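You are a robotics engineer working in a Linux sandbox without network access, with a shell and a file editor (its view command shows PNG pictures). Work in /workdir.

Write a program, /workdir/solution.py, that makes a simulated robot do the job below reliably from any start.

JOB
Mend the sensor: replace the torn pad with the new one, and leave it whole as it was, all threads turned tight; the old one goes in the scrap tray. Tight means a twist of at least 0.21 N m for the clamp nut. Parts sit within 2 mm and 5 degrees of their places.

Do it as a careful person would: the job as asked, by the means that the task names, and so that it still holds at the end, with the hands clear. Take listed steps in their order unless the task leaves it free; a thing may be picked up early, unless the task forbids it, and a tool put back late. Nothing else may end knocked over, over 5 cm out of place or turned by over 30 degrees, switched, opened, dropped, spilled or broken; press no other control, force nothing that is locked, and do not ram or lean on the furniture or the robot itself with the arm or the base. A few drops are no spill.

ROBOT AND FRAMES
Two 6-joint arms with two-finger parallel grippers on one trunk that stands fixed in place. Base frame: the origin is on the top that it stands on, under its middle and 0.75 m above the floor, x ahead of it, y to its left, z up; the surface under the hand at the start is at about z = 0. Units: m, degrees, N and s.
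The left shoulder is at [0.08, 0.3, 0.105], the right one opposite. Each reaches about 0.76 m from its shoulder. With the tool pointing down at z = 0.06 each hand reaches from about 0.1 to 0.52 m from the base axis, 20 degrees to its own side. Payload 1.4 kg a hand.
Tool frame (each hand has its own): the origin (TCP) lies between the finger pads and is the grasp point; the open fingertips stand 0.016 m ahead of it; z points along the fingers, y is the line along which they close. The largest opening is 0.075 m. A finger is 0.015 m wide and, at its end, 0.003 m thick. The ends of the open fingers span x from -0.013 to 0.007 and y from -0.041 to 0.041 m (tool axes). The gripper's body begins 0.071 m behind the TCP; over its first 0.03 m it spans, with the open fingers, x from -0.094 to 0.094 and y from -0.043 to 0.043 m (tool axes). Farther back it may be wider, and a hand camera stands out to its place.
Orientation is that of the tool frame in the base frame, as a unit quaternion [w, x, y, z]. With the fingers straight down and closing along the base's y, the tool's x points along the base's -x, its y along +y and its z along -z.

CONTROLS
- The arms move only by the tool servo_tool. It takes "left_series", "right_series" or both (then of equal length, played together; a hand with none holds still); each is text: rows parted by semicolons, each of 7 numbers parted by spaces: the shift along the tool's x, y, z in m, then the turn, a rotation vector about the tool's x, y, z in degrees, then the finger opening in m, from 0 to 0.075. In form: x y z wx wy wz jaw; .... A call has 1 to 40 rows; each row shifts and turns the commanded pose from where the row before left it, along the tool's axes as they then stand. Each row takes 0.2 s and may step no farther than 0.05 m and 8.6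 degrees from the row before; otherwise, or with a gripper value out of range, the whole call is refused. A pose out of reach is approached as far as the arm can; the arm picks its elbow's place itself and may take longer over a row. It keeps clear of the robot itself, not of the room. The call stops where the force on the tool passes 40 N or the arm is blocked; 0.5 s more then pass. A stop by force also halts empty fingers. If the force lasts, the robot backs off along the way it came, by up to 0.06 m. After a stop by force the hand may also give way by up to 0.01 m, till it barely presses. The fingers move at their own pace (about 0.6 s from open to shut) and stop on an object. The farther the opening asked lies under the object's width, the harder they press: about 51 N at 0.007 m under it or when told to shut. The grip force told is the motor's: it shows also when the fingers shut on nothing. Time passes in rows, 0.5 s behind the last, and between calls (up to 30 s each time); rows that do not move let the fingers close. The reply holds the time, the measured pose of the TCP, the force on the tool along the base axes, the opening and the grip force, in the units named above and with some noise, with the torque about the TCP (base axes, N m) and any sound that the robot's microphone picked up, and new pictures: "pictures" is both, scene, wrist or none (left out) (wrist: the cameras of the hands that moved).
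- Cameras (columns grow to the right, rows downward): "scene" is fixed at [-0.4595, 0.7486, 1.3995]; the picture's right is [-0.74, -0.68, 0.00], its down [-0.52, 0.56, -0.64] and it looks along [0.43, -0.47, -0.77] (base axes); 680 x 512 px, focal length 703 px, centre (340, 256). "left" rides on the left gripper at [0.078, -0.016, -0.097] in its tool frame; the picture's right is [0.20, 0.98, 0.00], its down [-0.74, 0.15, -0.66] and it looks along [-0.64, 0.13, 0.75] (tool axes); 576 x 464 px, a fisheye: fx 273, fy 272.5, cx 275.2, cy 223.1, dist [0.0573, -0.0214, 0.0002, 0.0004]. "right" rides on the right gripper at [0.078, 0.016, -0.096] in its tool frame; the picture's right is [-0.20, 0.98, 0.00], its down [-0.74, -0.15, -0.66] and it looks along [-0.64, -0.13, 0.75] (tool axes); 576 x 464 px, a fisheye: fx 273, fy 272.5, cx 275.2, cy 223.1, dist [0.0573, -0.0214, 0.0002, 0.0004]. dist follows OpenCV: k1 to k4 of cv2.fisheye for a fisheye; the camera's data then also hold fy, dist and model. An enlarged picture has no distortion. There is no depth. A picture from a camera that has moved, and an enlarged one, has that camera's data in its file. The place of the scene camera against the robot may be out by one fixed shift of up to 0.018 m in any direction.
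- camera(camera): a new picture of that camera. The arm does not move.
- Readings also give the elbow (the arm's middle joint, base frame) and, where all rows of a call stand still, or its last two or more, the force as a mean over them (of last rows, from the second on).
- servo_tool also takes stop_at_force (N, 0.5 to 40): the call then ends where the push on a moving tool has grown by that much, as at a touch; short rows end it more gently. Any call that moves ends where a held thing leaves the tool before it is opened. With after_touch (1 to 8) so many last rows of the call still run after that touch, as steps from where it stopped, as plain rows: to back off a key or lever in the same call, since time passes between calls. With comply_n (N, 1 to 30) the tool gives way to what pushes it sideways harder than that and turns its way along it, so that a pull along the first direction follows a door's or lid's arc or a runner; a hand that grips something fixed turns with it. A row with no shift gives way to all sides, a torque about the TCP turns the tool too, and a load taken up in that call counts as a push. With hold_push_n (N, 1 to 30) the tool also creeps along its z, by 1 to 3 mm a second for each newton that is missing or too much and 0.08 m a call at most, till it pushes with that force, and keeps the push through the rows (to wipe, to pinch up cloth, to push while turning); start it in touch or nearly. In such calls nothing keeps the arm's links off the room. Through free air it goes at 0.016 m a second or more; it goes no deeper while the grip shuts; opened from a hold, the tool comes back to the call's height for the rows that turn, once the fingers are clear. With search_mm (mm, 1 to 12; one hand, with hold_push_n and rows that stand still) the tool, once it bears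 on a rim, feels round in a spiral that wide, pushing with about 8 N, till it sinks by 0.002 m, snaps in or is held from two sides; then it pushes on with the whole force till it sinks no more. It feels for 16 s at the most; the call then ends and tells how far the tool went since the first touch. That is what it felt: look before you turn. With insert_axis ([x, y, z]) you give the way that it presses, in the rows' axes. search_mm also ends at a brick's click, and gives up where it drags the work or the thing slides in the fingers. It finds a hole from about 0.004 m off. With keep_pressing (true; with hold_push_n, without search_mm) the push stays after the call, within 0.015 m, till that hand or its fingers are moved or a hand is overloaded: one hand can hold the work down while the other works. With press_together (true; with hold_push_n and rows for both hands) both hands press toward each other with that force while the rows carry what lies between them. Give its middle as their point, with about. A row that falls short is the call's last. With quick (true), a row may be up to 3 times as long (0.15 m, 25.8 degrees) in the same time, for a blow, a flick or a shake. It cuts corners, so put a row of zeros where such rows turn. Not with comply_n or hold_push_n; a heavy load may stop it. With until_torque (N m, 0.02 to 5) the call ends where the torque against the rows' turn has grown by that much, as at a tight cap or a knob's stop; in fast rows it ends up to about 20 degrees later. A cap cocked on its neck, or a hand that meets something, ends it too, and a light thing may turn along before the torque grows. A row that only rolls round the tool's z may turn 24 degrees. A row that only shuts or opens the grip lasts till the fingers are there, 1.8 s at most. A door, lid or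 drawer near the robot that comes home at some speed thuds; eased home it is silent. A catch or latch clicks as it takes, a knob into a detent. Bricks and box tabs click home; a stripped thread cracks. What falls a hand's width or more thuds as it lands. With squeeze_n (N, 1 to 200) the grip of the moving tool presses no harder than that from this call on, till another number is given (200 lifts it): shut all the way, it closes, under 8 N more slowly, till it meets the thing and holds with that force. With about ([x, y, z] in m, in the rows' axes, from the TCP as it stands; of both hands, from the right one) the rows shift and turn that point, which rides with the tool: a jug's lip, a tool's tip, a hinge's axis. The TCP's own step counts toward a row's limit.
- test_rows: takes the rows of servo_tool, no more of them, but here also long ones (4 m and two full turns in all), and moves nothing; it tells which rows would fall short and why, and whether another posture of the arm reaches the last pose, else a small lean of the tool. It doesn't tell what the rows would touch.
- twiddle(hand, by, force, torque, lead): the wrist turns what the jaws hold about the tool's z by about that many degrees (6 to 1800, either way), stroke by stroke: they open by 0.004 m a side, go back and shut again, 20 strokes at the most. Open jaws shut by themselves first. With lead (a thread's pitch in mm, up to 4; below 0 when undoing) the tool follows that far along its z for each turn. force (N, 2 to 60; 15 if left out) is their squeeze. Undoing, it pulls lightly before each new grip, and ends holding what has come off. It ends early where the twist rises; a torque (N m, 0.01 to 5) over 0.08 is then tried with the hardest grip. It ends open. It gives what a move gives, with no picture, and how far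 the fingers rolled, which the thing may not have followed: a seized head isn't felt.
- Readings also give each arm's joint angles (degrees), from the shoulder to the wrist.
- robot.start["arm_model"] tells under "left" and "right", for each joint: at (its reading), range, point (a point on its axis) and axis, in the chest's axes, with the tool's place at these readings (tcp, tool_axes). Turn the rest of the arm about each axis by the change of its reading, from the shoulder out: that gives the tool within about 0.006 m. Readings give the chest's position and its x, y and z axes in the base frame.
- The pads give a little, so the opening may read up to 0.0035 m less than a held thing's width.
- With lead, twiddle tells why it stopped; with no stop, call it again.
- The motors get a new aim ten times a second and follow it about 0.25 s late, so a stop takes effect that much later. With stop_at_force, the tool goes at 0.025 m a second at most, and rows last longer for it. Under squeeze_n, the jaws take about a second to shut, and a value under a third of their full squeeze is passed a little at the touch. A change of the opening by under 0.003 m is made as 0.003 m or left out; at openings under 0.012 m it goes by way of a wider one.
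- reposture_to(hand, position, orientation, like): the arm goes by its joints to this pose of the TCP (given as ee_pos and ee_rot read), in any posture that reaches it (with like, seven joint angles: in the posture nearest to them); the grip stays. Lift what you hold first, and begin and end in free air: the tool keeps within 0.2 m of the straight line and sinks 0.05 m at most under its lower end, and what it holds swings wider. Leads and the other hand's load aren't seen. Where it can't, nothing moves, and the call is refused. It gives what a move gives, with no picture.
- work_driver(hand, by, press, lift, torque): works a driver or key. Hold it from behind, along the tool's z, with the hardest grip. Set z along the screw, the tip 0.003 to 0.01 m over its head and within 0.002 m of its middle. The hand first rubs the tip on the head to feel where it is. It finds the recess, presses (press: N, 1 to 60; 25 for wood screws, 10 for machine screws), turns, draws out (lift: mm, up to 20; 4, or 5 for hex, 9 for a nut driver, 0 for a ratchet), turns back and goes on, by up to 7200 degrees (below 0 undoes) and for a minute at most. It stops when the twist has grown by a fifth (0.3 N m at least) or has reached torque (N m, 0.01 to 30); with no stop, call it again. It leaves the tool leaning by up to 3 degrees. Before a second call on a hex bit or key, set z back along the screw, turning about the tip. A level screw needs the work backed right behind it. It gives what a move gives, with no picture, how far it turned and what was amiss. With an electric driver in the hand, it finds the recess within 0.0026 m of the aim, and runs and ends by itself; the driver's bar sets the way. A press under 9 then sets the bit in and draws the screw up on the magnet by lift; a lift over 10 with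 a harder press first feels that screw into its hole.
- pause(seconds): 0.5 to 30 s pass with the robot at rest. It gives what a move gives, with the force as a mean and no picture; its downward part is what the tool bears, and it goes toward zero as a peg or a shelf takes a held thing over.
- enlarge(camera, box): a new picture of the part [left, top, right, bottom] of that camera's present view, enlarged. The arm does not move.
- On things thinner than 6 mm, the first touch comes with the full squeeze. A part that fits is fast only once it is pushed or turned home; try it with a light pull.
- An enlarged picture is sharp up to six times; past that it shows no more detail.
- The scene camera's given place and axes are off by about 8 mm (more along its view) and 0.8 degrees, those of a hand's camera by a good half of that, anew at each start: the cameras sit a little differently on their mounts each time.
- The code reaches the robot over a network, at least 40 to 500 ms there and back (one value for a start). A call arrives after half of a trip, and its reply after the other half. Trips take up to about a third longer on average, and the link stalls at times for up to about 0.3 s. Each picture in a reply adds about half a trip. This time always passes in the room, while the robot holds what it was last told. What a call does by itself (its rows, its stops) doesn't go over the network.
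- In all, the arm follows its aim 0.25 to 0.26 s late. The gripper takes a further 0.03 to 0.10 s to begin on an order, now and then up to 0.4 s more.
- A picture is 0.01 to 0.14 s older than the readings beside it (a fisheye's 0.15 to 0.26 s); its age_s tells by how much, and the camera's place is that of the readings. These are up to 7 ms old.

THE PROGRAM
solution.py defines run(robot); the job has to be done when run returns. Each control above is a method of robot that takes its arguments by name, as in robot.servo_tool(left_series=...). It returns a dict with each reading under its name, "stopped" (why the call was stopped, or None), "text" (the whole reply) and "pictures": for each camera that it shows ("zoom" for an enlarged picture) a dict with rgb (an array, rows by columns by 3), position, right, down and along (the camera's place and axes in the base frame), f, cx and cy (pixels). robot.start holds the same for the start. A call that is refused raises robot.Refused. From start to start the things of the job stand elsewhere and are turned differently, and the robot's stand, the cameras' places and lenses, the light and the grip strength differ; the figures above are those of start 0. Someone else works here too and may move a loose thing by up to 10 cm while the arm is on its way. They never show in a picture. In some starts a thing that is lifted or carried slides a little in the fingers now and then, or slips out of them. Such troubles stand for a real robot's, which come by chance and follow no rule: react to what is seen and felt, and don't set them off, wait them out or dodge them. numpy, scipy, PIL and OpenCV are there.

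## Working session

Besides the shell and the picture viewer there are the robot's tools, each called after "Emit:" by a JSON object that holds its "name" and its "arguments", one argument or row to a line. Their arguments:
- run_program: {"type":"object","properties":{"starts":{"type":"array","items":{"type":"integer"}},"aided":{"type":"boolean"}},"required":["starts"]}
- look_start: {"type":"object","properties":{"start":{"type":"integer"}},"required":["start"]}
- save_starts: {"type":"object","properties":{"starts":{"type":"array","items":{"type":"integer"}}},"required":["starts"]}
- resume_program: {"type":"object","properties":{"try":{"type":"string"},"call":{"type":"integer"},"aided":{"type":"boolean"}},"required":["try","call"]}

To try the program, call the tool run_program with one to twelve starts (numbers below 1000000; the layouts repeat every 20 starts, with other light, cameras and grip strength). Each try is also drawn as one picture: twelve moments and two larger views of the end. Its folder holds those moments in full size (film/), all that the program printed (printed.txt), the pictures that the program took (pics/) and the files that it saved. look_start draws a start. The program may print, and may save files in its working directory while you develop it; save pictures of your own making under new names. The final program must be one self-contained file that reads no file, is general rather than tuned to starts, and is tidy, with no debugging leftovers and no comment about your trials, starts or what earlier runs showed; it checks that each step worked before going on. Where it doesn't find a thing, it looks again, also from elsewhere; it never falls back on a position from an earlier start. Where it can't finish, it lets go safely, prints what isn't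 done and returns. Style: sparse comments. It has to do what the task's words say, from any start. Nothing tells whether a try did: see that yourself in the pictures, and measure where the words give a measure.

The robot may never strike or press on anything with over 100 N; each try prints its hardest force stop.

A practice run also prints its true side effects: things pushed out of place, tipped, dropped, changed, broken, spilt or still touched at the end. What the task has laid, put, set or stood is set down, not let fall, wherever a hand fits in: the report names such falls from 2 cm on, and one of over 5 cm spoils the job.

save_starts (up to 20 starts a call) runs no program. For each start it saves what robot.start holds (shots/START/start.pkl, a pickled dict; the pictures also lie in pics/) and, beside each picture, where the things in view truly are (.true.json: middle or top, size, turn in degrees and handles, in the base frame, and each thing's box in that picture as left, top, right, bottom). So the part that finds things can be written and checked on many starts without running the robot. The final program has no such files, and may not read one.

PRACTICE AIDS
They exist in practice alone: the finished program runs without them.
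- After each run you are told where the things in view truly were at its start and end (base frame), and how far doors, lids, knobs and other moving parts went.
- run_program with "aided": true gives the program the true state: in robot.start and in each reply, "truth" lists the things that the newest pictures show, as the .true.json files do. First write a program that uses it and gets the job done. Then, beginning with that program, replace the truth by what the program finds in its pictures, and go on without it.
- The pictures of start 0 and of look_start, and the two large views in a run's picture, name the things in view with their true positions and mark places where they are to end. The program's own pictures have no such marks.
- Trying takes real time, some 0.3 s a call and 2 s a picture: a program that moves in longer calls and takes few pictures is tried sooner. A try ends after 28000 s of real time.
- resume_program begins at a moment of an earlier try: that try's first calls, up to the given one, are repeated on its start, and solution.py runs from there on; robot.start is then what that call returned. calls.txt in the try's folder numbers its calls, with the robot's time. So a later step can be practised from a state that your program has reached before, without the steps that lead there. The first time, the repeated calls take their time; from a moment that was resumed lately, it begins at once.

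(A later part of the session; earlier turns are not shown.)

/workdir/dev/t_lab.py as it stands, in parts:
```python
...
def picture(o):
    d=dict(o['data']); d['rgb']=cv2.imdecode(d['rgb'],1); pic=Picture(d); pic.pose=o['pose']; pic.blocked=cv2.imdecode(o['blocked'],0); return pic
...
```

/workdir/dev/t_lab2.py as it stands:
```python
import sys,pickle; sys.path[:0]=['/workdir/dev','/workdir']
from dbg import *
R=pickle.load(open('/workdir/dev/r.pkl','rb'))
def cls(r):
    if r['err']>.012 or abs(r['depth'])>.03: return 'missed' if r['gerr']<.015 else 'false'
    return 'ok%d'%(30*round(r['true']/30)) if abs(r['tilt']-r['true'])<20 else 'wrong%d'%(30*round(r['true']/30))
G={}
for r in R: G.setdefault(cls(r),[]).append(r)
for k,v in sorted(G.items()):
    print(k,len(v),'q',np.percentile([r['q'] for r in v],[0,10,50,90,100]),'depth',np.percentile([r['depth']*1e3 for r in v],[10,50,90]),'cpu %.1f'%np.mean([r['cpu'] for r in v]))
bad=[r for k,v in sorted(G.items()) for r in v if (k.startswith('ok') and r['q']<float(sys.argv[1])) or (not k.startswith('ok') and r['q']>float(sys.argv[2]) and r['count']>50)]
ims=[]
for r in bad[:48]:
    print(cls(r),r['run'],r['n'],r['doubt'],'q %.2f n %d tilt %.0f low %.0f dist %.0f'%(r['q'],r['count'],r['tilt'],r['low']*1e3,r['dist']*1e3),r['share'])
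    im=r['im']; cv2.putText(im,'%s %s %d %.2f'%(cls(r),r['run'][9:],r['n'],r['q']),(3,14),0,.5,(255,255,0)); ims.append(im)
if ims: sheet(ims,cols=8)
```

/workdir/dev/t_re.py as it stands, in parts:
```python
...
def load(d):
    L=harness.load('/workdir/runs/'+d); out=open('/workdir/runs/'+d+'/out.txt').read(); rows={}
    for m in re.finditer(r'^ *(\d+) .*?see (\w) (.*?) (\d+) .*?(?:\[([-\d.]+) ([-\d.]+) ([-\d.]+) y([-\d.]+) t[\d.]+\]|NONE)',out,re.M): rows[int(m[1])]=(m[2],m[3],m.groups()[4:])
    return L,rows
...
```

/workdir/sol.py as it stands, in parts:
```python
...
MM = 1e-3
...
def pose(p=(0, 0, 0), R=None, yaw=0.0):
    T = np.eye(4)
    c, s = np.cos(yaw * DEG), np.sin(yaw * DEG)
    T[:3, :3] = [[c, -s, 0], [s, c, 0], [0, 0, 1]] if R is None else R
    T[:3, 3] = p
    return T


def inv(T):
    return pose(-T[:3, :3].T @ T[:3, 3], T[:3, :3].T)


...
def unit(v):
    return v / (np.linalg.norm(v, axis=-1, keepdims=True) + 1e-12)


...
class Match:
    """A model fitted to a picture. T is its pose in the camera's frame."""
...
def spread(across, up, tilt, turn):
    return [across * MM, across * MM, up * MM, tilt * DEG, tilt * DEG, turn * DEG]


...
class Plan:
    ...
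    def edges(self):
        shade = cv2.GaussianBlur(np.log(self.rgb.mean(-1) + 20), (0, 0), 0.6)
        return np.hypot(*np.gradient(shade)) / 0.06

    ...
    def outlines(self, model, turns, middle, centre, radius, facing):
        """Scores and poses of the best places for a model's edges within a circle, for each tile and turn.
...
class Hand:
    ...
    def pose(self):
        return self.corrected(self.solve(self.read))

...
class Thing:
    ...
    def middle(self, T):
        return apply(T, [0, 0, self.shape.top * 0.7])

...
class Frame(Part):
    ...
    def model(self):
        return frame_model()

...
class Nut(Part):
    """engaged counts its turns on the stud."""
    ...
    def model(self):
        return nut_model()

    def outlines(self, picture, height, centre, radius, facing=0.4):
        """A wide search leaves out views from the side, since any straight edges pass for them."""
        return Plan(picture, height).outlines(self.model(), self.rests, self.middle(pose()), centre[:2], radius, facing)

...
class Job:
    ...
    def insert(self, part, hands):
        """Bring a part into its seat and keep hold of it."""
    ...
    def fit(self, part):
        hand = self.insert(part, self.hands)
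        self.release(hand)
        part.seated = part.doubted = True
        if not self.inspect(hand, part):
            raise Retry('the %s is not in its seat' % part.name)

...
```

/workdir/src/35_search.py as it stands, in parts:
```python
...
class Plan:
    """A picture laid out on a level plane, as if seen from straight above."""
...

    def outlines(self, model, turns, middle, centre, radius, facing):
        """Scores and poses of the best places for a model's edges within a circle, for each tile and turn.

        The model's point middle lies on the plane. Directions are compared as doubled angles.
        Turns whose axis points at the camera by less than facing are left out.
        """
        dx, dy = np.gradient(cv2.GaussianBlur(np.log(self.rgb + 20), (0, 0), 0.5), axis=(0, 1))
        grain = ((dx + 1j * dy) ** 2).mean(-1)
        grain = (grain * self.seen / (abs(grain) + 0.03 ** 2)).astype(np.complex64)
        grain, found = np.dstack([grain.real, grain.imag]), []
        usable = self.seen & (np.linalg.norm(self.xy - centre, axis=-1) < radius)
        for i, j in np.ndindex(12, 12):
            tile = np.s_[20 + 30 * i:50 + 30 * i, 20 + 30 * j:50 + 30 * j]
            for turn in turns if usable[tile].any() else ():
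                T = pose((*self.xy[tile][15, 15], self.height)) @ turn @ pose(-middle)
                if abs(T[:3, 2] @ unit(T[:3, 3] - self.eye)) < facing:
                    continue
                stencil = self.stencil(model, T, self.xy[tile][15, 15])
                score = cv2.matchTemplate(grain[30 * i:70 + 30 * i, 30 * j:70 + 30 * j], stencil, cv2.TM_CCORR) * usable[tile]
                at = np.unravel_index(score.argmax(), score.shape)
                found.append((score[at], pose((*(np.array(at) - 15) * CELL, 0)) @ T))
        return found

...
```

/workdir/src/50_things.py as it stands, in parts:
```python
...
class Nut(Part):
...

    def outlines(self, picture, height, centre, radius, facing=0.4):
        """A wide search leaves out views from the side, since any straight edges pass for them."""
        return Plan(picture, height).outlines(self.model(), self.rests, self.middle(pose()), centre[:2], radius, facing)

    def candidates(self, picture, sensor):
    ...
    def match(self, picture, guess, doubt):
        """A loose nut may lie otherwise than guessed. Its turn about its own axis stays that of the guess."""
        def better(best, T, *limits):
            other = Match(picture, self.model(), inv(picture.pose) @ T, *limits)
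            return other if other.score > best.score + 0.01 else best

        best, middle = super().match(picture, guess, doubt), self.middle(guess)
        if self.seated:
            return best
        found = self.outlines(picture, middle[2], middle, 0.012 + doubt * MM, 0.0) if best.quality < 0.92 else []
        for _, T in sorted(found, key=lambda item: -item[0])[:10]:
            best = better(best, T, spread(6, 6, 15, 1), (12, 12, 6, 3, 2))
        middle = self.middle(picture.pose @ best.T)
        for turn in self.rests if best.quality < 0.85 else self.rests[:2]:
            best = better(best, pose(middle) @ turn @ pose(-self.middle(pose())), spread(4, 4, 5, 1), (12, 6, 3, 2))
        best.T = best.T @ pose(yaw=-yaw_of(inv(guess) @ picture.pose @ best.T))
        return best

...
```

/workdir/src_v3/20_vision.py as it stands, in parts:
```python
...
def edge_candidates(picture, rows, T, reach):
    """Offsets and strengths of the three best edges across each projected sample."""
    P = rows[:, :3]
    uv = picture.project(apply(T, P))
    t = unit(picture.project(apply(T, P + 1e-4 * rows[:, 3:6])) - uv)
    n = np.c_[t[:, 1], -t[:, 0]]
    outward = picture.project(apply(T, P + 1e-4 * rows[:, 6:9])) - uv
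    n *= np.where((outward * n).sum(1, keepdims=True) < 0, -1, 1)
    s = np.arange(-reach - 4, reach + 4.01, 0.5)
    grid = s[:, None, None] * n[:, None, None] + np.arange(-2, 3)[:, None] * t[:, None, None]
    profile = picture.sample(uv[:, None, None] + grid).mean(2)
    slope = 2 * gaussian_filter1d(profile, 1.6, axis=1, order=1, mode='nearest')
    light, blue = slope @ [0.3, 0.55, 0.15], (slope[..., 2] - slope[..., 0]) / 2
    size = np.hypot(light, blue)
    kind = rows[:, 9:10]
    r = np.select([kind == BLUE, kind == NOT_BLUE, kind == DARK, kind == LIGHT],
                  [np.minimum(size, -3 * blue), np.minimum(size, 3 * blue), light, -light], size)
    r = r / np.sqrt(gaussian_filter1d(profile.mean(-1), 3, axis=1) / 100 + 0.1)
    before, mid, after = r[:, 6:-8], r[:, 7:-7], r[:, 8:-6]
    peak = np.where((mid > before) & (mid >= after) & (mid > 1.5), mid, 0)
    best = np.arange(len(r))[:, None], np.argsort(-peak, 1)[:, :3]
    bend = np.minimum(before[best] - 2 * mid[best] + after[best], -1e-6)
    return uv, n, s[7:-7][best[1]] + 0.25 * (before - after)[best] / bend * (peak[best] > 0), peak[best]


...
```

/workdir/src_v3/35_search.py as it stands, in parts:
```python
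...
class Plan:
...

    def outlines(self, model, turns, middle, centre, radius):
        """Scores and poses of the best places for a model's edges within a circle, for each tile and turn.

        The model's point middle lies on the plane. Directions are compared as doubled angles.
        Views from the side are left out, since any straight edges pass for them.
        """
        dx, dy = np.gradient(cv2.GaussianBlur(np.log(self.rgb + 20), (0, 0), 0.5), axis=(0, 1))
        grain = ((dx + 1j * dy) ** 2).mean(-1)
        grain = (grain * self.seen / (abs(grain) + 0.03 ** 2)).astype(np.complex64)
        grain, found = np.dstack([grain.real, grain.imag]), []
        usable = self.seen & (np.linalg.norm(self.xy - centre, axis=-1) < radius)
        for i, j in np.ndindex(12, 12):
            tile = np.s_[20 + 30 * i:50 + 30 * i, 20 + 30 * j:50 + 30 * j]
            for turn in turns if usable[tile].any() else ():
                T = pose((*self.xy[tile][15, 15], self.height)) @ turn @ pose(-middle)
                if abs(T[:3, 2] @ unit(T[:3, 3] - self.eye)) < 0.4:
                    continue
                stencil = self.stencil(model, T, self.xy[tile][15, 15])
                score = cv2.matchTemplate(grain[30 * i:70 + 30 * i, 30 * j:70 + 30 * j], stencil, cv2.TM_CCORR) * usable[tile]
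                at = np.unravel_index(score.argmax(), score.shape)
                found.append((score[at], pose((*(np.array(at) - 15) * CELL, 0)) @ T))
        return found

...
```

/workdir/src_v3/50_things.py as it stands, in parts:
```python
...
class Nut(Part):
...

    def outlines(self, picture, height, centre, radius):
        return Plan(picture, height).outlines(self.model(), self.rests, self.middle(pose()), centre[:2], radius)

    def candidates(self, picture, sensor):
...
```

```bash
cat /tmp/bash_jobs.1000/73819959f2e8/stdout /tmp/bash_jobs.1000/73819959f2e8/stderr | cut -c1-130
```

```text
862
false 397 q [0.16 0.35 0.49 0.64 1.  ] depth [-167.55  -34.01   72.58] cpu 2.3
missed 13 q [0.27 0.29 0.57 1.   1.  ] depth [-40.24  58.4   73.4 ] cpu 1.7
ok0 249 q [0.85 0.9  0.95 1.   1.  ] depth [-5.1  -3.33 -0.9 ] cpu 0.5
ok180 108 q [0.7  0.73 0.86 0.96 1.  ] depth [-3.34  0.37  3.19] cpu 1.6
ok30 4 q [0.86 0.86 0.87 0.95 0.98] depth [-5.12  0.82  3.45] cpu 0.7
ok90 62 q [0.47 0.57 0.8  0.94 0.97] depth [-4.77  0.85  5.11] cpu 1.8
wrong0 1 q [0.34 0.34 0.34 0.34 0.34] depth [-8.99 -8.99 -8.99] cpu 1.9
wrong180 5 q [0.46 0.48 0.63 0.92 0.93] depth [-3.2  -1.55  2.44] cpu 2.2
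wrong90 7 q [0.43 0.45 0.48 0.53 0.55] depth [-10.64  -5.71  -0.68] cpu 2.3
false 019_start6 222 12 q 0.77 n 68 tilt 43 low 48 dist 318 [ nan 1.   0.85 1.    nan 0.17 0.25]
false 019_start6 223 12 q 0.69 n 59 tilt 44 low 50 dist 301 [ nan 0.64 1.   0.52  nan 0.5  0.5 ]
false 019_start6 317 12 q 0.77 n 67 tilt 48 low 52 dist 287 [ nan 1.   0.67 0.96  nan 0.58 0.38]
false 019_start6 359 12 q 0.77 n 133 tilt 38 low -10 dist 351 [0.95 0.57 0.77 0.63 0.77 0.58  nan]
false 019_start6 458 12 q 0.74 n 65 tilt 45 low -1 dist 361 [ nan 0.43 1.   0.85  nan 0.42 0.5 ]
false 019_start6 464 12 q 0.72 n 108 tilt 92 low 2 dist 365 [ nan 0.71 0.78 0.76 0.76 0.33 0.62]
false 019_start8 330 12 q 0.82 n 135 tilt 38 low -10 dist 384 [1.    nan 0.91 0.04 0.91 1.    nan]
false 019_start4 197 12 q 0.67 n 58 tilt 98 low 54 dist 203 [ nan 0.5  0.96 0.67  nan 0.5  0.17]
false 019_start4 242 12 q 0.68 n 60 tilt 83 low 58 dist 195 [ nan 1.   0.56 0.63  nan 0.92 0.38]
false 020_start1 157 12 q 0.70 n 135 tilt 101 low 4 dist 283 [0.55 0.5  0.88 0.5  0.88 0.33 0.5 ]
false 020_start1 186 12 q 0.79 n 68 tilt 40 low 0 dist 356 [ nan 1.   0.96 0.74  nan 0.42 0.5 ]
false 020_start1 193 12 q 0.71 n 134 tilt 180 low 61 dist 282 [0.9  0.86 0.56 0.63 0.63 0.75 0.75]
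false 020_start1 199 12 q 0.68 n 62 tilt 39 low -4 dist 338 [ nan 0.57 0.77 0.67 0.77 0.33  nan]
false 020_start4 414 12 q 0.69 n 61 tilt 94 low 2 dist 316 [ nan 0.   0.86 0.79  nan 0.92 0.67]
false 020_start4 428 12 q 0.67 n 112 tilt 40 low 49 dist 244 [0.85 0.   0.71 0.22 0.71 0.75  nan]
false 020_start4 429 12 q 0.68 n 113 tilt 39 low 49 dist 244 [0.85 0.   0.71 0.26 0.71 0.75  nan]
false 020_start4 448 12 q 0.67 n 58 tilt 38 low 4 dist 369 [ nan 0.79 0.41 1.    nan 0.67 0.17]
false 020_start4 460 12 q 0.68 n 60 tilt 45 low -1 dist 333 [ nan 0.29 1.   1.    nan 0.08 0.12]
false 020_start8 292 12 q 0.80 n 134 tilt 40 low -17 dist 387 [0.9   nan 0.93 0.12 0.93 0.75  nan]
false 020_start8 294 12 q 0.91 n 121 tilt 48 low -13 dist 294 [0.9   nan 0.88 1.   0.88 1.    nan]
false 020_start8 309 12 q 0.97 n 162 tilt 44 low -23 dist 394 [1.    nan 1.   0.78 1.   1.    nan]
false 020_start8 310 12 q 0.86 n 71 tilt 75 low 4 dist 358 [0.82  nan 0.96 0.22 0.96 1.    nan]
false 020_start8 346 12 q 0.74 n 65 tilt 48 low 49 dist 285 [ nan 0.71 1.   0.85  nan 0.25 0.25]
false 020_start8 358 12 q 0.80 n 66 tilt 44 low 0 dist 277 [ nan 0.69 0.93 0.85  nan 0.5  0.75]
false 020_start8 377 12 q 0.78 n 52 tilt 109 low -1 dist 296 [ nan  nan 1.   1.    nan 0.   0.25]
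false 020_start8 392 12 q 0.69 n 61 tilt 49 low -1 dist 319 [ nan 0.43 1.   1.    nan 0.   0.12]
false 020_start15 219 12 q 0.73 n 131 tilt 38 low 5 dist 333 [0.8  0.36 0.82 0.48 0.82 0.5   nan]
false 020_start15 259 12 q 0.75 n 95 tilt 38 low -25 dist 394 [0.9   nan 1.   0.   1.   0.42  nan]
false 020_start15 475 12 q 0.76 n 67 tilt 77 low 53 dist 274 [ nan 0.93 0.81 1.    nan 0.08 0.5 ]
false 020_start15 494 12 q 0.68 n 60 tilt 85 low 4 dist 260 [ nan 1.   0.48 0.93  nan 0.67 0.  ]
ok180 019_start6 329 20 q 0.70 n 126 tilt 178 low -1 dist 160 [0.85 0.89 0.52 0.62 0.62 0.58 0.88]
ok90 020_start1 148 12 q 0.47 n 89 tilt 94 low 2 dist 278 [0.4  0.57 0.5  0.37 0.5  0.5  0.5 ]
ok90 020_start1 184 12 q 0.50 n 92 tilt 93 low 5 dist 333 [0.2   nan 0.7  0.26 0.7  0.25  nan]
ok90 020_start4 379 12 q 0.66 n 121 tilt 89 low 3 dist 260 [0.75 0.71 0.7  0.41 0.7  0.58  nan]
ok90 020_start4 403 12 q 0.67 n 58 tilt 87 low 8 dist 331 [ nan 0.62 0.57 0.79  nan 0.75 0.5 ]
ok90 020_start13 553 8 q 0.66 n 56 tilt 90 low -3 dist 177 [ nan 0.   0.85 1.    nan 0.5  0.  ]
ok90 020_start13 559 12 q 0.49 n 93 tilt 91 low 1 dist 271 [0.45 0.31 0.59 0.33 0.59 0.33 0.25]
ok90 020_start15 192 8 q 0.59 n 100 tilt 90 low 0 dist 164 [0.95 0.64 0.   0.57 0.57 0.67 0.62]
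ok90 020_start15 193 20 q 0.58 n 101 tilt 91 low -4 dist 168 [0.9  0.5  0.44 0.58 0.58 0.17 0.38]
ok90 020_start15 205 12 q 0.59 n 112 tilt 86 low 1 dist 266 [0.2  0.   0.62 0.96 0.62 1.    nan]
ok90 020_start15 238 8 q 0.57 n 98 tilt 92 low -5 dist 170 [0.9  0.54 0.5  0.52 0.52 0.08 0.62]
ok90 020_start15 239 20 q 0.57 n 97 tilt 91 low -5 dist 170 [0.9  0.64 0.42 0.5  0.5  0.17 0.5 ]
ok90 020_start15 244 12 q 0.48 n 91 tilt 90 low 3 dist 262 [0.3  0.   0.62 0.37 0.62 0.42  nan]
ok90 020_start15 284 8 q 0.61 n 105 tilt 91 low -5 dist 169 [0.9  0.54 0.65 0.55 0.55 0.08 0.75]
ok90 020_start15 285 20 q 0.60 n 103 tilt 92 low -5 dist 169 [0.95 0.71 0.5  0.52 0.52 0.08 0.5 ]
ok90 020_start15 297 12 q 0.54 n 104 tilt 85 low 1 dist 264 [0.15 0.   0.55 1.   0.55 1.    nan]
ok90 020_start15 355 12 q 0.55 n 57 tilt 91 low 3 dist 348 [1.    nan 0.47 0.14 0.47 0.    nan]
ok90 020_start15 467 12 q 0.67 n 132 tilt 90 low -2 dist 353 [1.   0.75 0.11 0.64 0.64 1.   0.5 ]
```

View /workdir/dev/z.png

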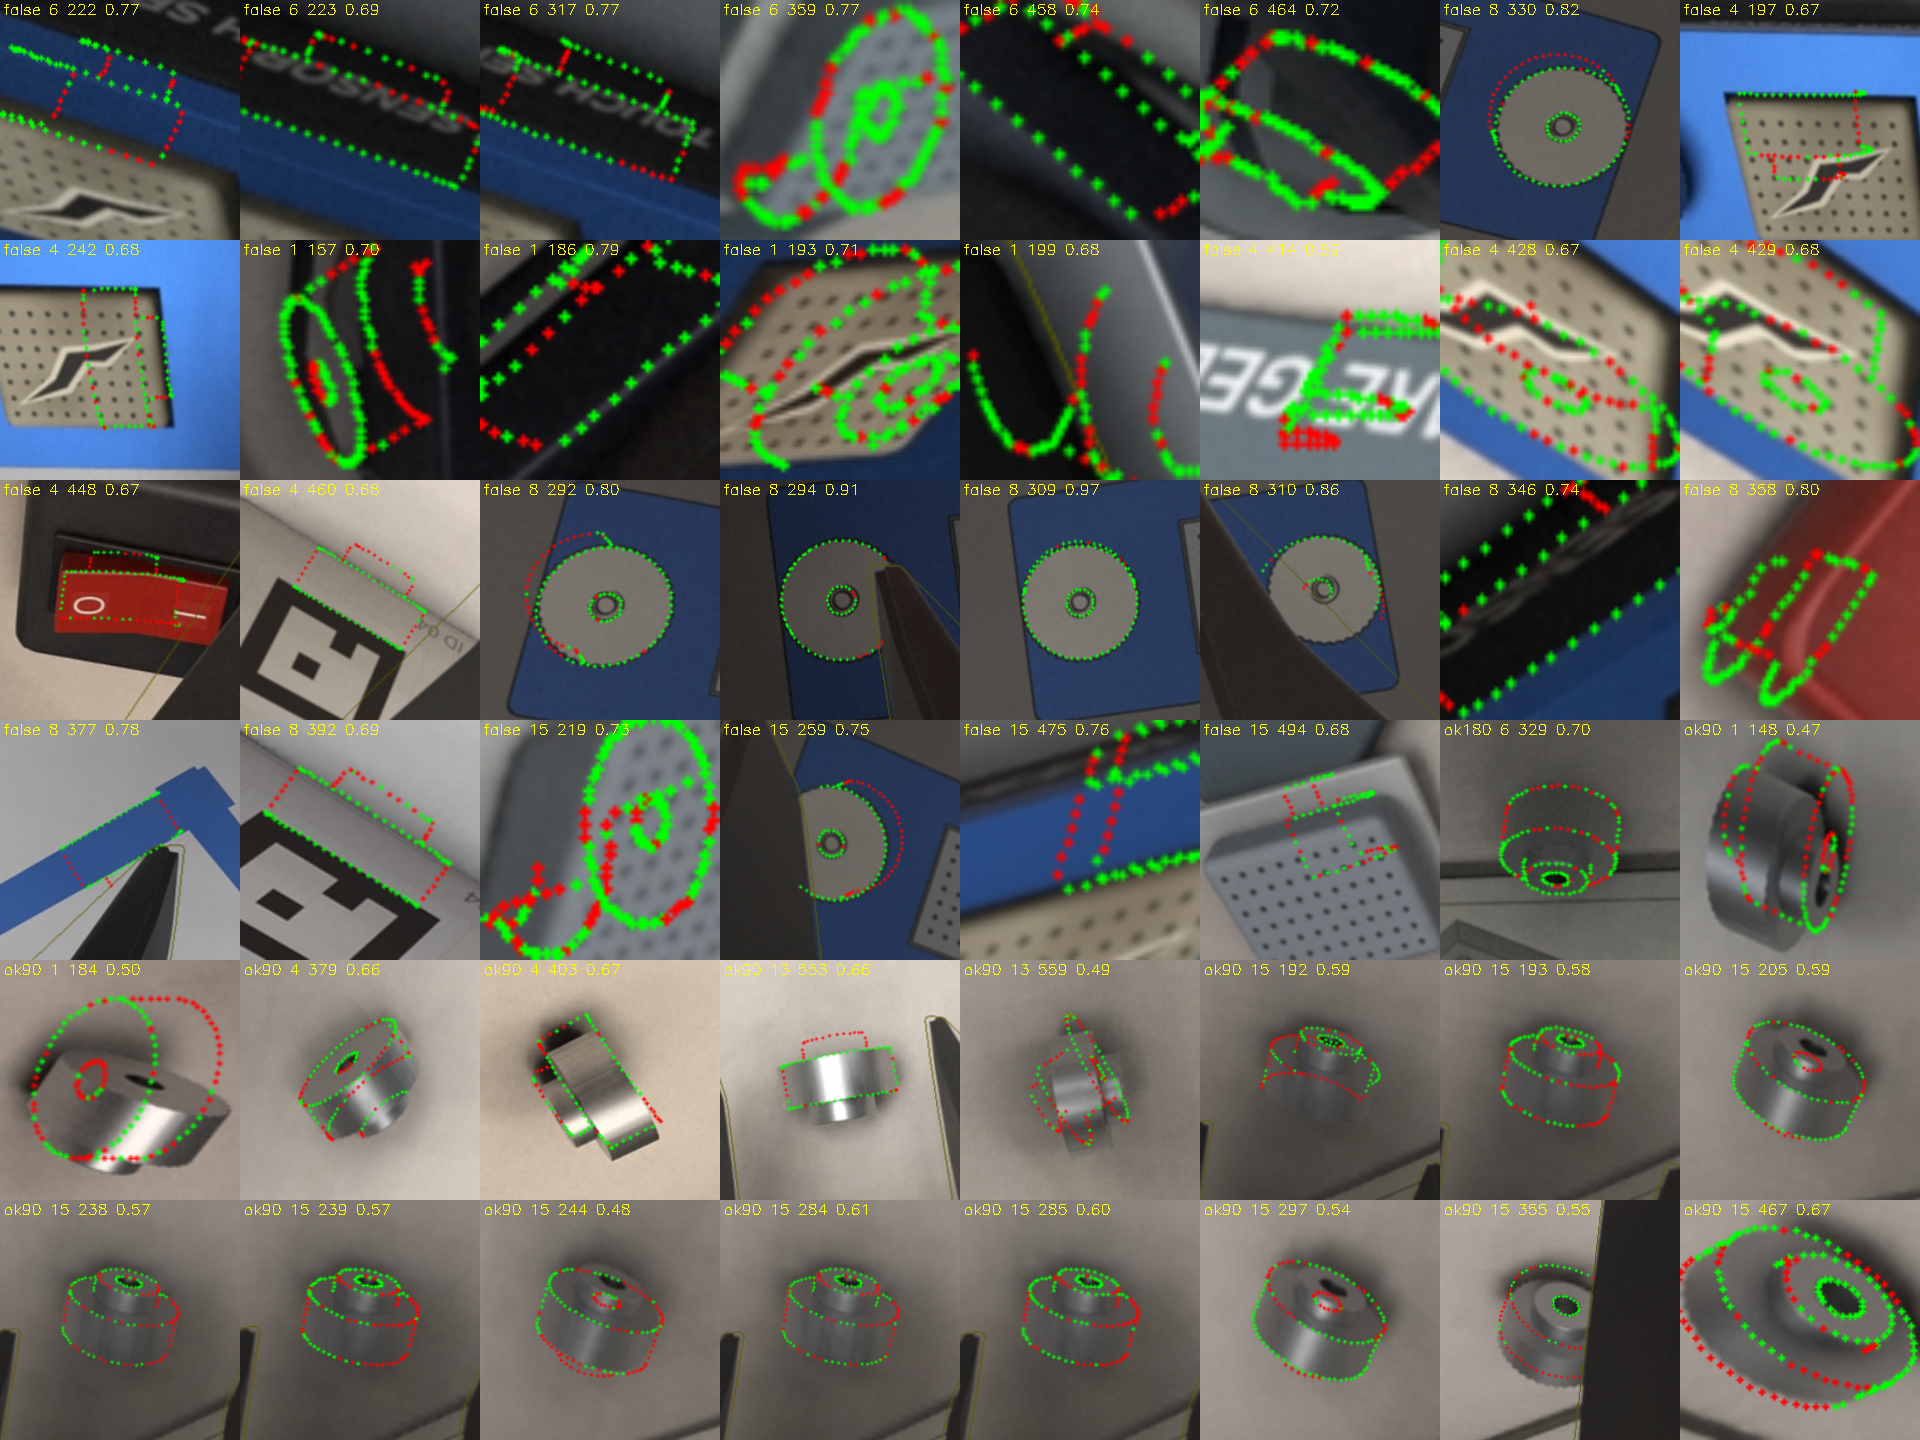

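```bash
cd /workdir; cat > dev/t_side3.py <<'E'
import sys,pickle,time; sys.path[:0]=['/workdir/dev','/workdir']
from dbg import *; import sol, t_lab
L=pickle.load(open('/workdir/dev/side.pkl','rb')); B=pickle.load(open('/workdir/dev/side_best.pkl','rb'))
nut=Nut(1)
for (o,c),(T,q,sh) in zip(L,B):
    if q<.68: continue
    pic=t_lab.picture(o); mid=nut.middle(o['guess']); ray=unit(nut.middle(T)-pic.pose[:3,3])
    gerr=np.linalg.norm(np.cross(ray,mid-pic.pose[:3,3]))
    F=sorted(nut.outlines(pic,mid[2],mid,.012+o['doubt']*MM,0.),key=lambda i:-i[0])
    E=[(np.linalg.norm(np.cross(ray,nut.middle(H)-pic.pose[:3,3]))*1e3,np.degrees(np.arccos(H[:3,2]@T[:3,2]))) for s,H in F]
    k=next((i for i,e in enumerate(E) if e[0]<4 and e[1]<16),-1)
    m=Match(pic,nut.model(),inv(pic.pose)@F[k][1],spread(6,6,15,1),(12,12,6,3,2))
    print(o['run'],o['n'],'q %.2f face %.2f gerr %.0f gz %.0f rank %d/%d score %.2f of %.2f err %.1f %.0f -> q %.2f'%(q,ray@T[:3,2],gerr*1e3,mid[2]*1e3,k,len(F),F[k][0],F[0][0],*E[k],m.quality))
E
python dev/t_side3.py
```

```text
019_start8 331 q 0.94 face -0.44 gerr 1 gz 18 rank 2/128 score 0.53 of 0.57 err 1.4 9 -> q 0.90
019_start8 336 q 0.97 face -0.75 gerr 4 gz 18 rank 0/128 score 0.58 of 0.58 err 0.2 9 -> q 0.96
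019_start8 338 q 0.94 face -0.84 gerr 0 gz 13 rank 0/128 score 0.67 of 0.67 err 0.6 14 -> q 0.94
020_start1 148 q 0.88 face 0.34 gerr 6 gz 18 rank 33/128 score 0.27 of 0.59 err 2.6 11 -> q 0.56
020_start1 164 q 0.89 face 0.27 gerr 7 gz 18 rank 5/128 score 0.45 of 0.47 err 1.7 11 -> q 0.81
020_start1 184 q 0.94 face -0.24 gerr 7 gz 18 rank 20/128 score 0.37 of 0.65 err 2.9 10 -> q 0.84
020_start4 278 q 0.95 face -0.02 gerr 6 gz 19 rank 38/128 score 0.26 of 0.55 err 2.9 7 -> q 0.65
020_start4 280 q 0.89 face 0.00 gerr 1 gz 9 rank 54/128 score 0.22 of 0.54 err 3.0 7 -> q 0.88
020_start4 372 q 0.82 face 0.07 gerr 1 gz 13 rank 19/128 score 0.36 of 0.60 err 4.0 8 -> q 0.87
020_start4 379 q 0.91 face -0.30 gerr 1 gz 18 rank 14/128 score 0.49 of 0.72 err 2.5 9 -> q 0.87
020_start4 385 q 0.91 face -0.24 gerr 3 gz 18 rank 38/128 score 0.30 of 0.74 err 4.0 9 -> q 0.52
020_start4 391 q 0.93 face -0.40 gerr 7 gz 18 rank 10/96 score 0.48 of 0.62 err 0.6 8 -> q 0.81
020_start4 397 q 0.72 face 0.10 gerr 9 gz 18 rank -1/128 score 0.02 of 0.53 err 4.9 151 -> q 0.30
020_start4 403 q 0.79 face 0.06 gerr 7 gz 18 rank -1/128 score 0.00 of 0.59 err 64.1 75 -> q 0.00
020_start13 400 q 0.83 face 0.93 gerr 2 gz 12 rank 4/128 score 0.54 of 0.59 err 1.5 5 -> q 0.83
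020_start13 406 q 0.77 face 0.38 gerr 3 gz 14 rank 18/96 score 0.30 of 0.48 err 3.1 6 -> q 0.77
020_start13 408 q 0.78 face 0.44 gerr 1 gz 11 rank 16/96 score 0.36 of 0.55 err 3.2 6 -> q 0.80
020_start13 553 q 0.87 face 0.04 gerr 2 gz 14 rank -1/128 score -0.00 of 0.53 err 59.8 13 -> q 0.00
020_start13 559 q 0.80 face 0.09 gerr 4 gz 18 rank -1/128 score -0.00 of 0.66 err 49.9 86 -> q 0.01
020_start13 565 q 0.97 face -0.01 gerr 3 gz 18 rank 48/128 score 0.24 of 0.57 err 2.9 13 -> q 0.82
020_start13 578 q 0.84 face 0.75 gerr 5 gz 18 rank 7/128 score 0.52 of 0.62 err 1.5 11 -> q 0.79
020_start13 580 q 0.83 face 0.88 gerr 3 gz 15 rank 0/128 score 0.79 of 0.79 err 1.1 11 -> q 0.82
020_start13 586 q 0.83 face -0.03 gerr 8 gz 16 rank 42/128 score 0.20 of 0.61 err 2.7 11 -> q 0.84
020_start13 588 q 0.69 face -0.01 gerr 1 gz 9 rank 75/128 score 0.13 of 0.52 err 2.3 11 -> q 0.87
020_start6 177 q 0.85 face 0.07 gerr 12 gz 17 rank 41/128 score 0.24 of 0.48 err 2.7 3 -> q 0.85
020_start6 184 q 0.79 face 0.23 gerr 5 gz 9 rank 21/128 score 0.32 of 0.61 err 1.3 2 -> q 0.78
020_start6 186 q 0.77 face 0.29 gerr 1 gz 9 rank -1/128 score -0.00 of 0.56 err 18.9 169 -> q 0.20
020_start6 306 q 0.82 face 0.93 gerr 2 gz 12 rank 1/128 score 0.69 of 0.72 err 1.2 1 -> q 0.83
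020_start6 313 q 0.70 face 0.32 gerr 1 gz 13 rank 34/96 score 0.32 of 0.54 err 1.9 1 -> q 0.69
020_start6 315 q 0.80 face 0.37 gerr 0 gz 13 rank 23/64 score 0.35 of 0.57 err 1.3 2 -> q 0.80
020_start8 274 q 0.92 face -0.04 gerr 8 gz 18 rank 1/128 score 0.57 of 0.60 err 1.0 1 -> q 0.83
020_start8 279 q 0.95 face -0.17 gerr 7 gz 18 rank 9/96 score 0.44 of 0.54 err 0.9 1 -> q 0.84
020_start8 337 q 0.97 face 0.38 gerr 7 gz 18 rank 7/128 score 0.54 of 0.68 err 1.2 1 -> q 0.85
020_start15 186 q 0.80 face 0.94 gerr 2 gz 11 rank 2/96 score 0.57 of 0.62 err 0.5 10 -> q 0.78
020_start15 198 q 0.83 face 0.41 gerr 3 gz 18 rank 22/128 score 0.37 of 0.70 err 2.0 8 -> q 0.77
020_start15 205 q 0.71 face 0.45 gerr 3 gz 18 rank 18/160 score 0.44 of 0.65 err 0.4 7 -> q 0.68
020_start15 227 q 0.77 face 0.04 gerr 13 gz 18 rank 3/96 score 0.53 of 0.59 err 0.8 5 -> q 0.73
020_start15 231 q 0.85 face 0.59 gerr 3 gz 18 rank 4/128 score 0.63 of 0.68 err 1.1 8 -> q 0.74
020_start15 233 q 0.78 face 0.46 gerr 6 gz 14 rank 38/128 score 0.33 of 0.64 err 3.2 7 -> q 0.79
020_start15 244 q 0.85 face 0.41 gerr 4 gz 18 rank 19/128 score 0.40 of 0.71 err 1.9 7 -> q 0.85
020_start15 277 q 0.84 face 0.59 gerr 3 gz 18 rank 1/128 score 0.69 of 0.69 err 0.9 8 -> q 0.75
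020_start15 297 q 0.78 face 0.45 gerr 4 gz 18 rank 15/160 score 0.45 of 0.69 err 0.6 7 -> q 0.65
```

```bash
cd /workdir; cat > /tmp/e4.py <<'E'
import sys; sys.path.insert(0,'/workdir/dev'); from ed import F
with F('35_search.py') as f:
    f.rep("def outlines(self, model, turns, middle, centre, radius, facing):","def outlines(self, model, turns, middle, centre, radius):")
    f.rep("        Turns whose axis points at the camera by less than facing are left out.\n","        Views from the side are left out, since any straight edges pass for them.\n")
    f.rep("unit(T[:3, 3] - self.eye)) < facing:","unit(T[:3, 3] - self.eye)) < 0.4:")
with F('20_vision.py') as f:
    f.rep("(mid >= after) & (mid > 1.5), mid, 0)","(mid >= after) & (mid > np.clip(2 * np.median(abs(r)), 0.9, 1.5)), mid, 0)")
with F('50_things.py') as f:
    f.rep("""    def outlines(self, picture, height, centre, radius, facing=0.4):
        \"\"\"A wide search leaves out views from the side, since any straight edges pass for them.\"\"\"
        return Plan(picture, height).outlines(self.model(), self.rests, self.middle(pose()), centre[:2], radius, facing)
""","""    def outlines(self, picture, height, centre, radius):
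        return Plan(picture, height).outlines(self.model(), self.rests, self.middle(pose()), centre[:2], radius)
""")
    f.cut("        def better(best, T","        best.T = best.T @ pose(yaw=-yaw_of","""        def fit(middle, turn, reaches):
            T = inv(picture.pose) @ pose(middle) @ turn @ pose(-self.middle(pose()))
            return Match(picture, self.model(), T, spread(4, 4, 6, 1), reaches)

        best, middle = super().match(picture, guess, doubt), self.middle(guess)
        if self.seated:
            return best
        others = [fit(self.middle(picture.pose @ best.T), turn, (6, 3, 2)) for turn in self.rests[:2]]
        if best.score < 0.7:
            found = self.outlines(picture, middle[2], middle, 0.012 + doubt * MM)
            middle = self.middle(max(found, key=lambda item: item[0], default=(0, guess))[1])
            rough = [fit(middle + np.array([x, y, 0]) * MM, turn, (12, 5))
                     for turn in self.rests for x, y in ((0, 0), (4, 0), (-4, 0), (0, 4), (0, -4))]
            others += [Match(picture, self.model(), match.T, spread(4, 4, 10, 1), (8, 5, 3, 2))
                       for match in sorted(rough, key=lambda match: -match.score)[:8]]
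        best = max([best] + others, key=lambda match: match.score + 0.01 * (match is best))
""")
E
python /tmp/e4.py; dev/build.sh; sed -i 's/if key in seen or o\[.seated.\]: continue/if key in seen or o["seated"] or (label(o,picture(o),o["guess"])[0]>.02 and o["n"]%3): continue/' dev/t_lab.py; OMP_NUM_THREADS=1 python dev/t_lab.py; python dev/t_lab2.py .70 .67 | cut -c1-130
```

```text
595
Still running in the background as job /tmp/bash_jobs.1000/d3b3f6d2806b (pid 6678).
```

```bash
cat /tmp/bash_jobs.1000/d3b3f6d2806b/stdout /tmp/bash_jobs.1000/d3b3f6d2806b/stderr | cut -c1-130
```

```text
595
false 139 q [0.26 0.37 0.5  0.62 0.97] depth [-162.27  -31.66   83.  ] cpu 4.2
missed 11 q [0.25 0.29 0.56 1.   1.  ] depth [-60.14  58.84  74.37] cpu 3.5
ok0 248 q [0.85 0.9  0.95 1.   1.  ] depth [-4.95 -3.23 -0.96] cpu 0.7
ok180 113 q [0.63 0.73 0.86 0.95 1.  ] depth [-3.43  0.69  3.45] cpu 2.6
ok30 4 q [0.87 0.87 0.89 0.96 0.98] depth [-5.11  0.75  3.4 ] cpu 2.9
ok90 69 q [0.5  0.6  0.8  0.94 0.97] depth [-6.58  1.06  4.78] cpu 3.4
wrong180 1 q [0.55 0.55 0.55 0.55 0.55] depth [0.33 0.33 0.33] cpu 3.9
wrong90 1 q [0.62 0.62 0.62 0.62 0.62] depth [-14.98 -14.98 -14.98] cpu 3.7
false 019_start8 330 12 q 0.82 n 135 tilt 38 low -10 dist 384 [1.    nan 0.91 0.04 0.91 1.    nan]
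false 020_start4 429 12 q 0.68 n 115 tilt 35 low 50 dist 245 [0.7   nan 0.66 0.58 0.66 1.    nan]
false 020_start8 294 12 q 0.91 n 121 tilt 48 low -13 dist 294 [0.9   nan 0.88 1.   0.88 1.    nan]
false 020_start8 309 12 q 0.97 n 162 tilt 44 low -23 dist 394 [1.    nan 1.   0.78 1.   1.    nan]
ok180 019_start6 204 8 q 0.63 n 107 tilt 177 low -0 dist 162 [1.   0.86 0.54 0.48 0.48 0.42 0.25]
ok180 019_start6 328 8 q 0.67 n 122 tilt 179 low -1 dist 159 [0.8  0.86 0.78 0.53 0.53 0.67 0.62]
ok180 019_start6 329 20 q 0.70 n 126 tilt 178 low -1 dist 160 [0.85 0.89 0.52 0.62 0.62 0.58 0.88]
ok90 020_start1 164 12 q 0.50 n 86 tilt 86 low 6 dist 312 [0.8  0.32 0.33 0.47 0.47 0.42 0.62]
ok90 020_start1 184 12 q 0.58 n 108 tilt 93 low 7 dist 324 [0.5  0.39 0.5  0.75 0.75 0.42 0.25]
ok90 020_start4 397 12 q 0.55 n 48 tilt 91 low 1 dist 253 [ nan 0.21 0.56 0.78  nan 0.75 0.  ]
ok90 020_start4 399 12 q 0.60 n 52 tilt 90 low 3 dist 252 [ nan 0.43 0.52 0.85  nan 0.5  0.5 ]
ok90 020_start13 559 12 q 0.66 n 57 tilt 90 low 2 dist 269 [ nan 0.07 0.85 0.81  nan 0.83 0.17]
ok90 020_start8 274 12 q 0.69 n 59 tilt 87 low 2 dist 251 [ nan 0.86 0.52 0.81  nan 0.83 0.17]
ok90 020_start8 279 12 q 0.52 n 99 tilt 86 low 4 dist 269 [0.45 0.64 0.52 0.59 0.52 0.58 0.  ]
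ok90 020_start15 192 8 q 0.60 n 104 tilt 91 low -2 dist 166 [0.9  0.54 0.33 0.59 0.59 0.42 0.62]
ok90 020_start15 193 20 q 0.59 n 103 tilt 91 low -4 dist 168 [0.9  0.5  0.44 0.6  0.6  0.17 0.38]
ok90 020_start15 205 12 q 0.67 n 118 tilt 90 low 0 dist 259 [0.9  0.61 0.15 0.7  0.7  1.   0.62]
ok90 020_start15 217 12 q 0.61 n 82 tilt 90 low 3 dist 337 [1.   0.45 0.   0.59 0.59 0.83 0.75]
ok90 020_start15 238 8 q 0.60 n 103 tilt 92 low -5 dist 170 [0.9  0.54 0.5  0.55 0.55 0.17 0.88]
ok90 020_start15 239 20 q 0.59 n 101 tilt 91 low -5 dist 170 [0.9  0.64 0.5  0.52 0.52 0.17 0.5 ]
ok90 020_start15 284 8 q 0.63 n 110 tilt 91 low -4 dist 168 [0.9  0.57 0.81 0.55 0.55 0.08 0.75]
ok90 020_start15 285 20 q 0.60 n 103 tilt 92 low -5 dist 169 [0.95 0.71 0.5  0.52 0.52 0.08 0.5 ]
ok90 020_start15 297 12 q 0.65 n 115 tilt 90 low 1 dist 257 [0.85 0.61 0.11 0.68 0.68 1.   0.75]
ok90 020_start15 355 12 q 0.56 n 72 tilt 92 low 4 dist 350 [0.35  nan 0.78 0.05 0.78 1.    nan]
```

View /workdir/dev/z.png

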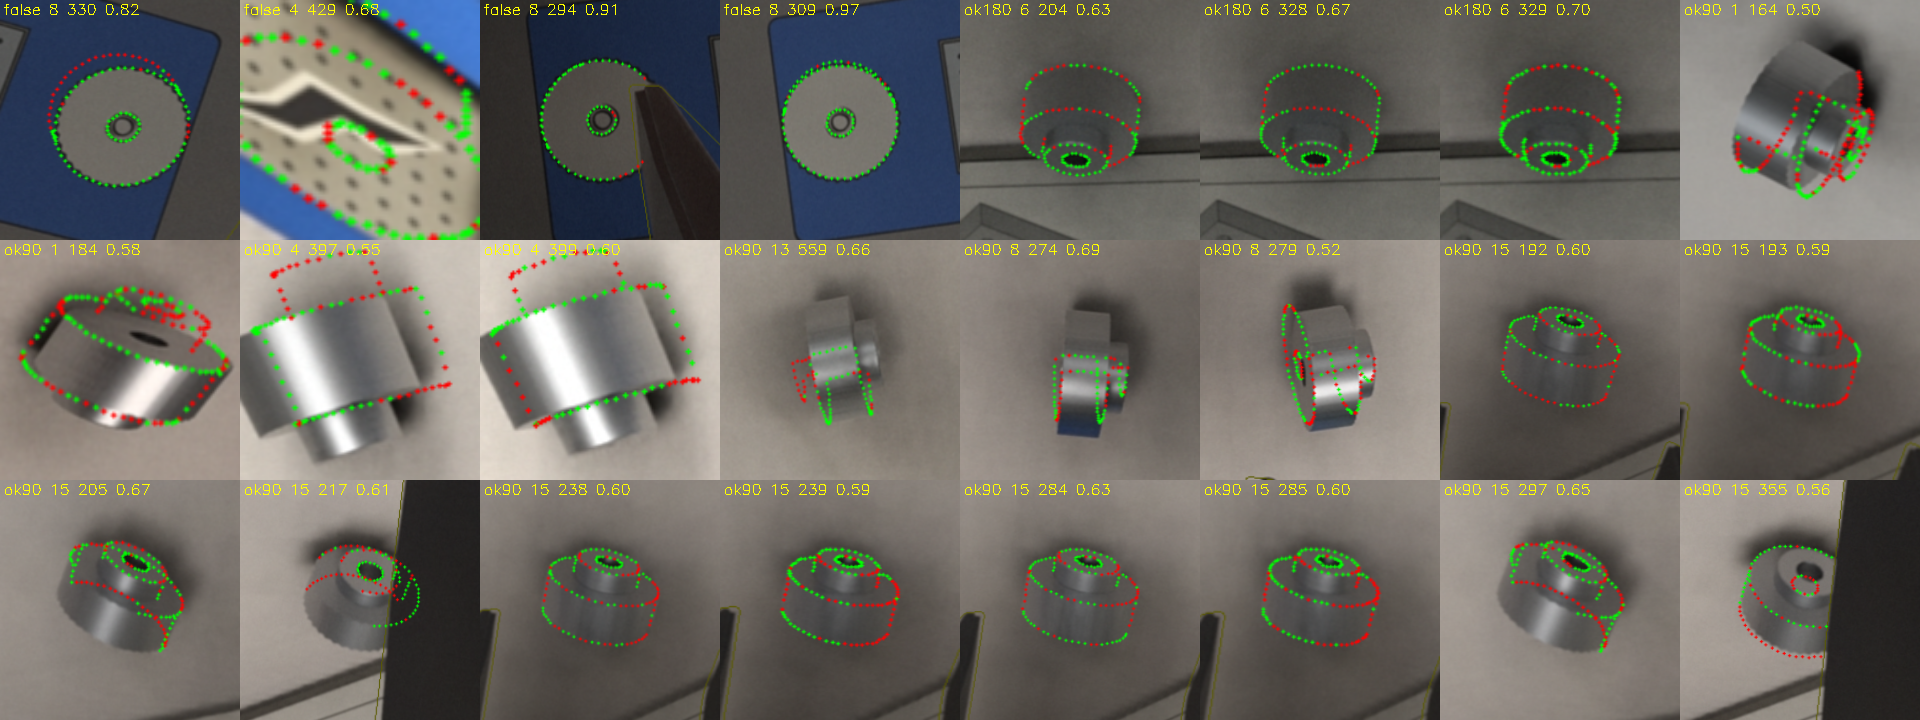

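```bash
cd /workdir; cat > dev/t_side4.py <<'E'
import sys,pickle,time; sys.path[:0]=['/workdir/dev','/workdir']
from dbg import *; import sol, t_lab
from multiprocessing import Pool
L=pickle.load(open('/workdir/dev/side.pkl','rb')); B=pickle.load(open('/workdir/dev/side_best.pkl','rb'))
nut=Nut(1)
def work(a):
    (o,c),(T,q,sh)=a
    pic=t_lab.picture(o); guess=o['guess']; mid=nut.middle(guess); eye=pic.pose[:3,3]; ray=unit(nut.middle(T)-eye)
    F=sorted(nut.outlines(pic,mid[2],mid,.012+o['doubt']*MM),key=lambda i:-i[0])
    plan=Plan(pic,mid[2]); e=np.minimum(plan.edges(),3)**2*plan.seen*(np.linalg.norm(plan.xy-mid[:2],axis=-1)<.026)
    seeds=[mid,nut.middle(F[0][1]),np.mean([nut.middle(H) for s,H in F[:6]],0),np.r_[(plan.xy*e[...,None]).sum((0,1))/e.sum(),mid[2]]]
    errs=[np.linalg.norm(np.cross(ray,s-eye))*1e3 for s in seeds]
    def fit(middle,turn,reaches,sp): return Match(pic,nut.model(),inv(pic.pose)@pose(middle)@turn@pose(-nut.middle(pose())),sp,reaches)
    res=[]
    five=((0,0),(5,0),(-5,0),(0,5),(0,-5)); nine=[(x,y) for x in(-6,0,6) for y in (-6,0,6)]
    for seed,offs,reaches,sp in ((2,five,(12,6,3),spread(4,4,6,1)),(2,nine,(12,6,3),spread(4,4,6,1)),(2,five,(24,12,6,3),spread(6,6,6,1)),(2,[(0,0)],(24,16,8,3),spread(6,6,6,1))):
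        t=time.process_time()
        rough=[fit(seeds[seed]+np.array([x,y,0])*MM,turn,reaches,sp) for turn in nut.rests[17:] for x,y in offs]
        m=max([Match(pic,nut.model(),m.T,spread(4,4,10,1),(8,5,3,2)) for m in sorted(rough,key=lambda m:-m.score)[:8]],key=lambda m:m.score)
        res.append((m.quality,np.degrees(np.arccos((pic.pose@m.T)[:3,2]@T[:3,2])),time.process_time()-t))
    return o['run'],o['n'],q,errs,res
cv2.setNumThreads(0)
R=Pool(2).map(work,[a for a in zip(L,B) if a[1][1]>.68],1)
for r in R:
    if max(x[1] for x in r[4])>15: print(r[0],r[1],'%.2f'%r[2],np.array(r[3]).round(0),' '.join('%.2f/%3.0f'%x[:2] for x in r[4]))
print('seed err',np.percentile([r[3] for r in R],[50,90,100],axis=0))
A=np.array([r[4] for r in R]); print(len(R),(A[...,1]<15).sum(0),A[...,0].mean(0),A[...,2].mean(0))
E
OMP_NUM_THREADS=1 python dev/t_side4.py
```

```text
020_start1 184 0.94 [7. 6. 6. 3.] 0.65/179 0.65/179 0.84/  0 0.83/  1
020_start4 385 0.91 [3. 3. 2. 4.] 0.74/  1 0.69/180 0.91/  0 0.91/  0
020_start4 397 0.72 [9. 7. 7. 2.] 0.44/ 32 0.67/179 0.66/179 0.70/  5
020_start13 559 0.80 [4. 4. 3. 2.] 0.66/179 0.69/179 0.75/  1 0.75/  3
020_start13 565 0.97 [3. 3. 4. 2.] 0.72/178 0.72/178 0.84/  1 0.59/  7
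020_start13 578 0.84 [5. 5. 9. 7.] 0.51/160 0.74/  1 0.51/160 0.45/151
020_start13 586 0.83 [8. 1. 2. 3.] 0.65/179 0.65/179 0.82/179 0.82/179
020_start13 588 0.69 [1. 2. 3. 2.] 0.78/  1 0.76/179 0.87/  1 0.85/  1
020_start15 186 0.80 [2. 1. 3. 4.] 0.81/178 0.81/177 0.81/177 0.78/  2
020_start15 198 0.83 [3. 4. 4. 5.] 0.65/180 0.44/  8 0.84/  0 0.80/  1
020_start15 244 0.85 [4. 3. 3. 5.] 0.82/  0 0.58/176 0.85/  0 0.85/  0
020_start15 277 0.84 [3. 2. 2. 4.] 0.76/  1 0.78/178 0.82/  1 0.75/  1
seed err [[ 3.41  3.41  3.05  3.53]
 [ 7.79  6.34  6.69  5.76]
 [13.03  7.93  8.73 10.05]]
42 [34 32 38 40] [0.76 0.77 0.82 0.78] [2.37 4.01 3.52 0.96]
```

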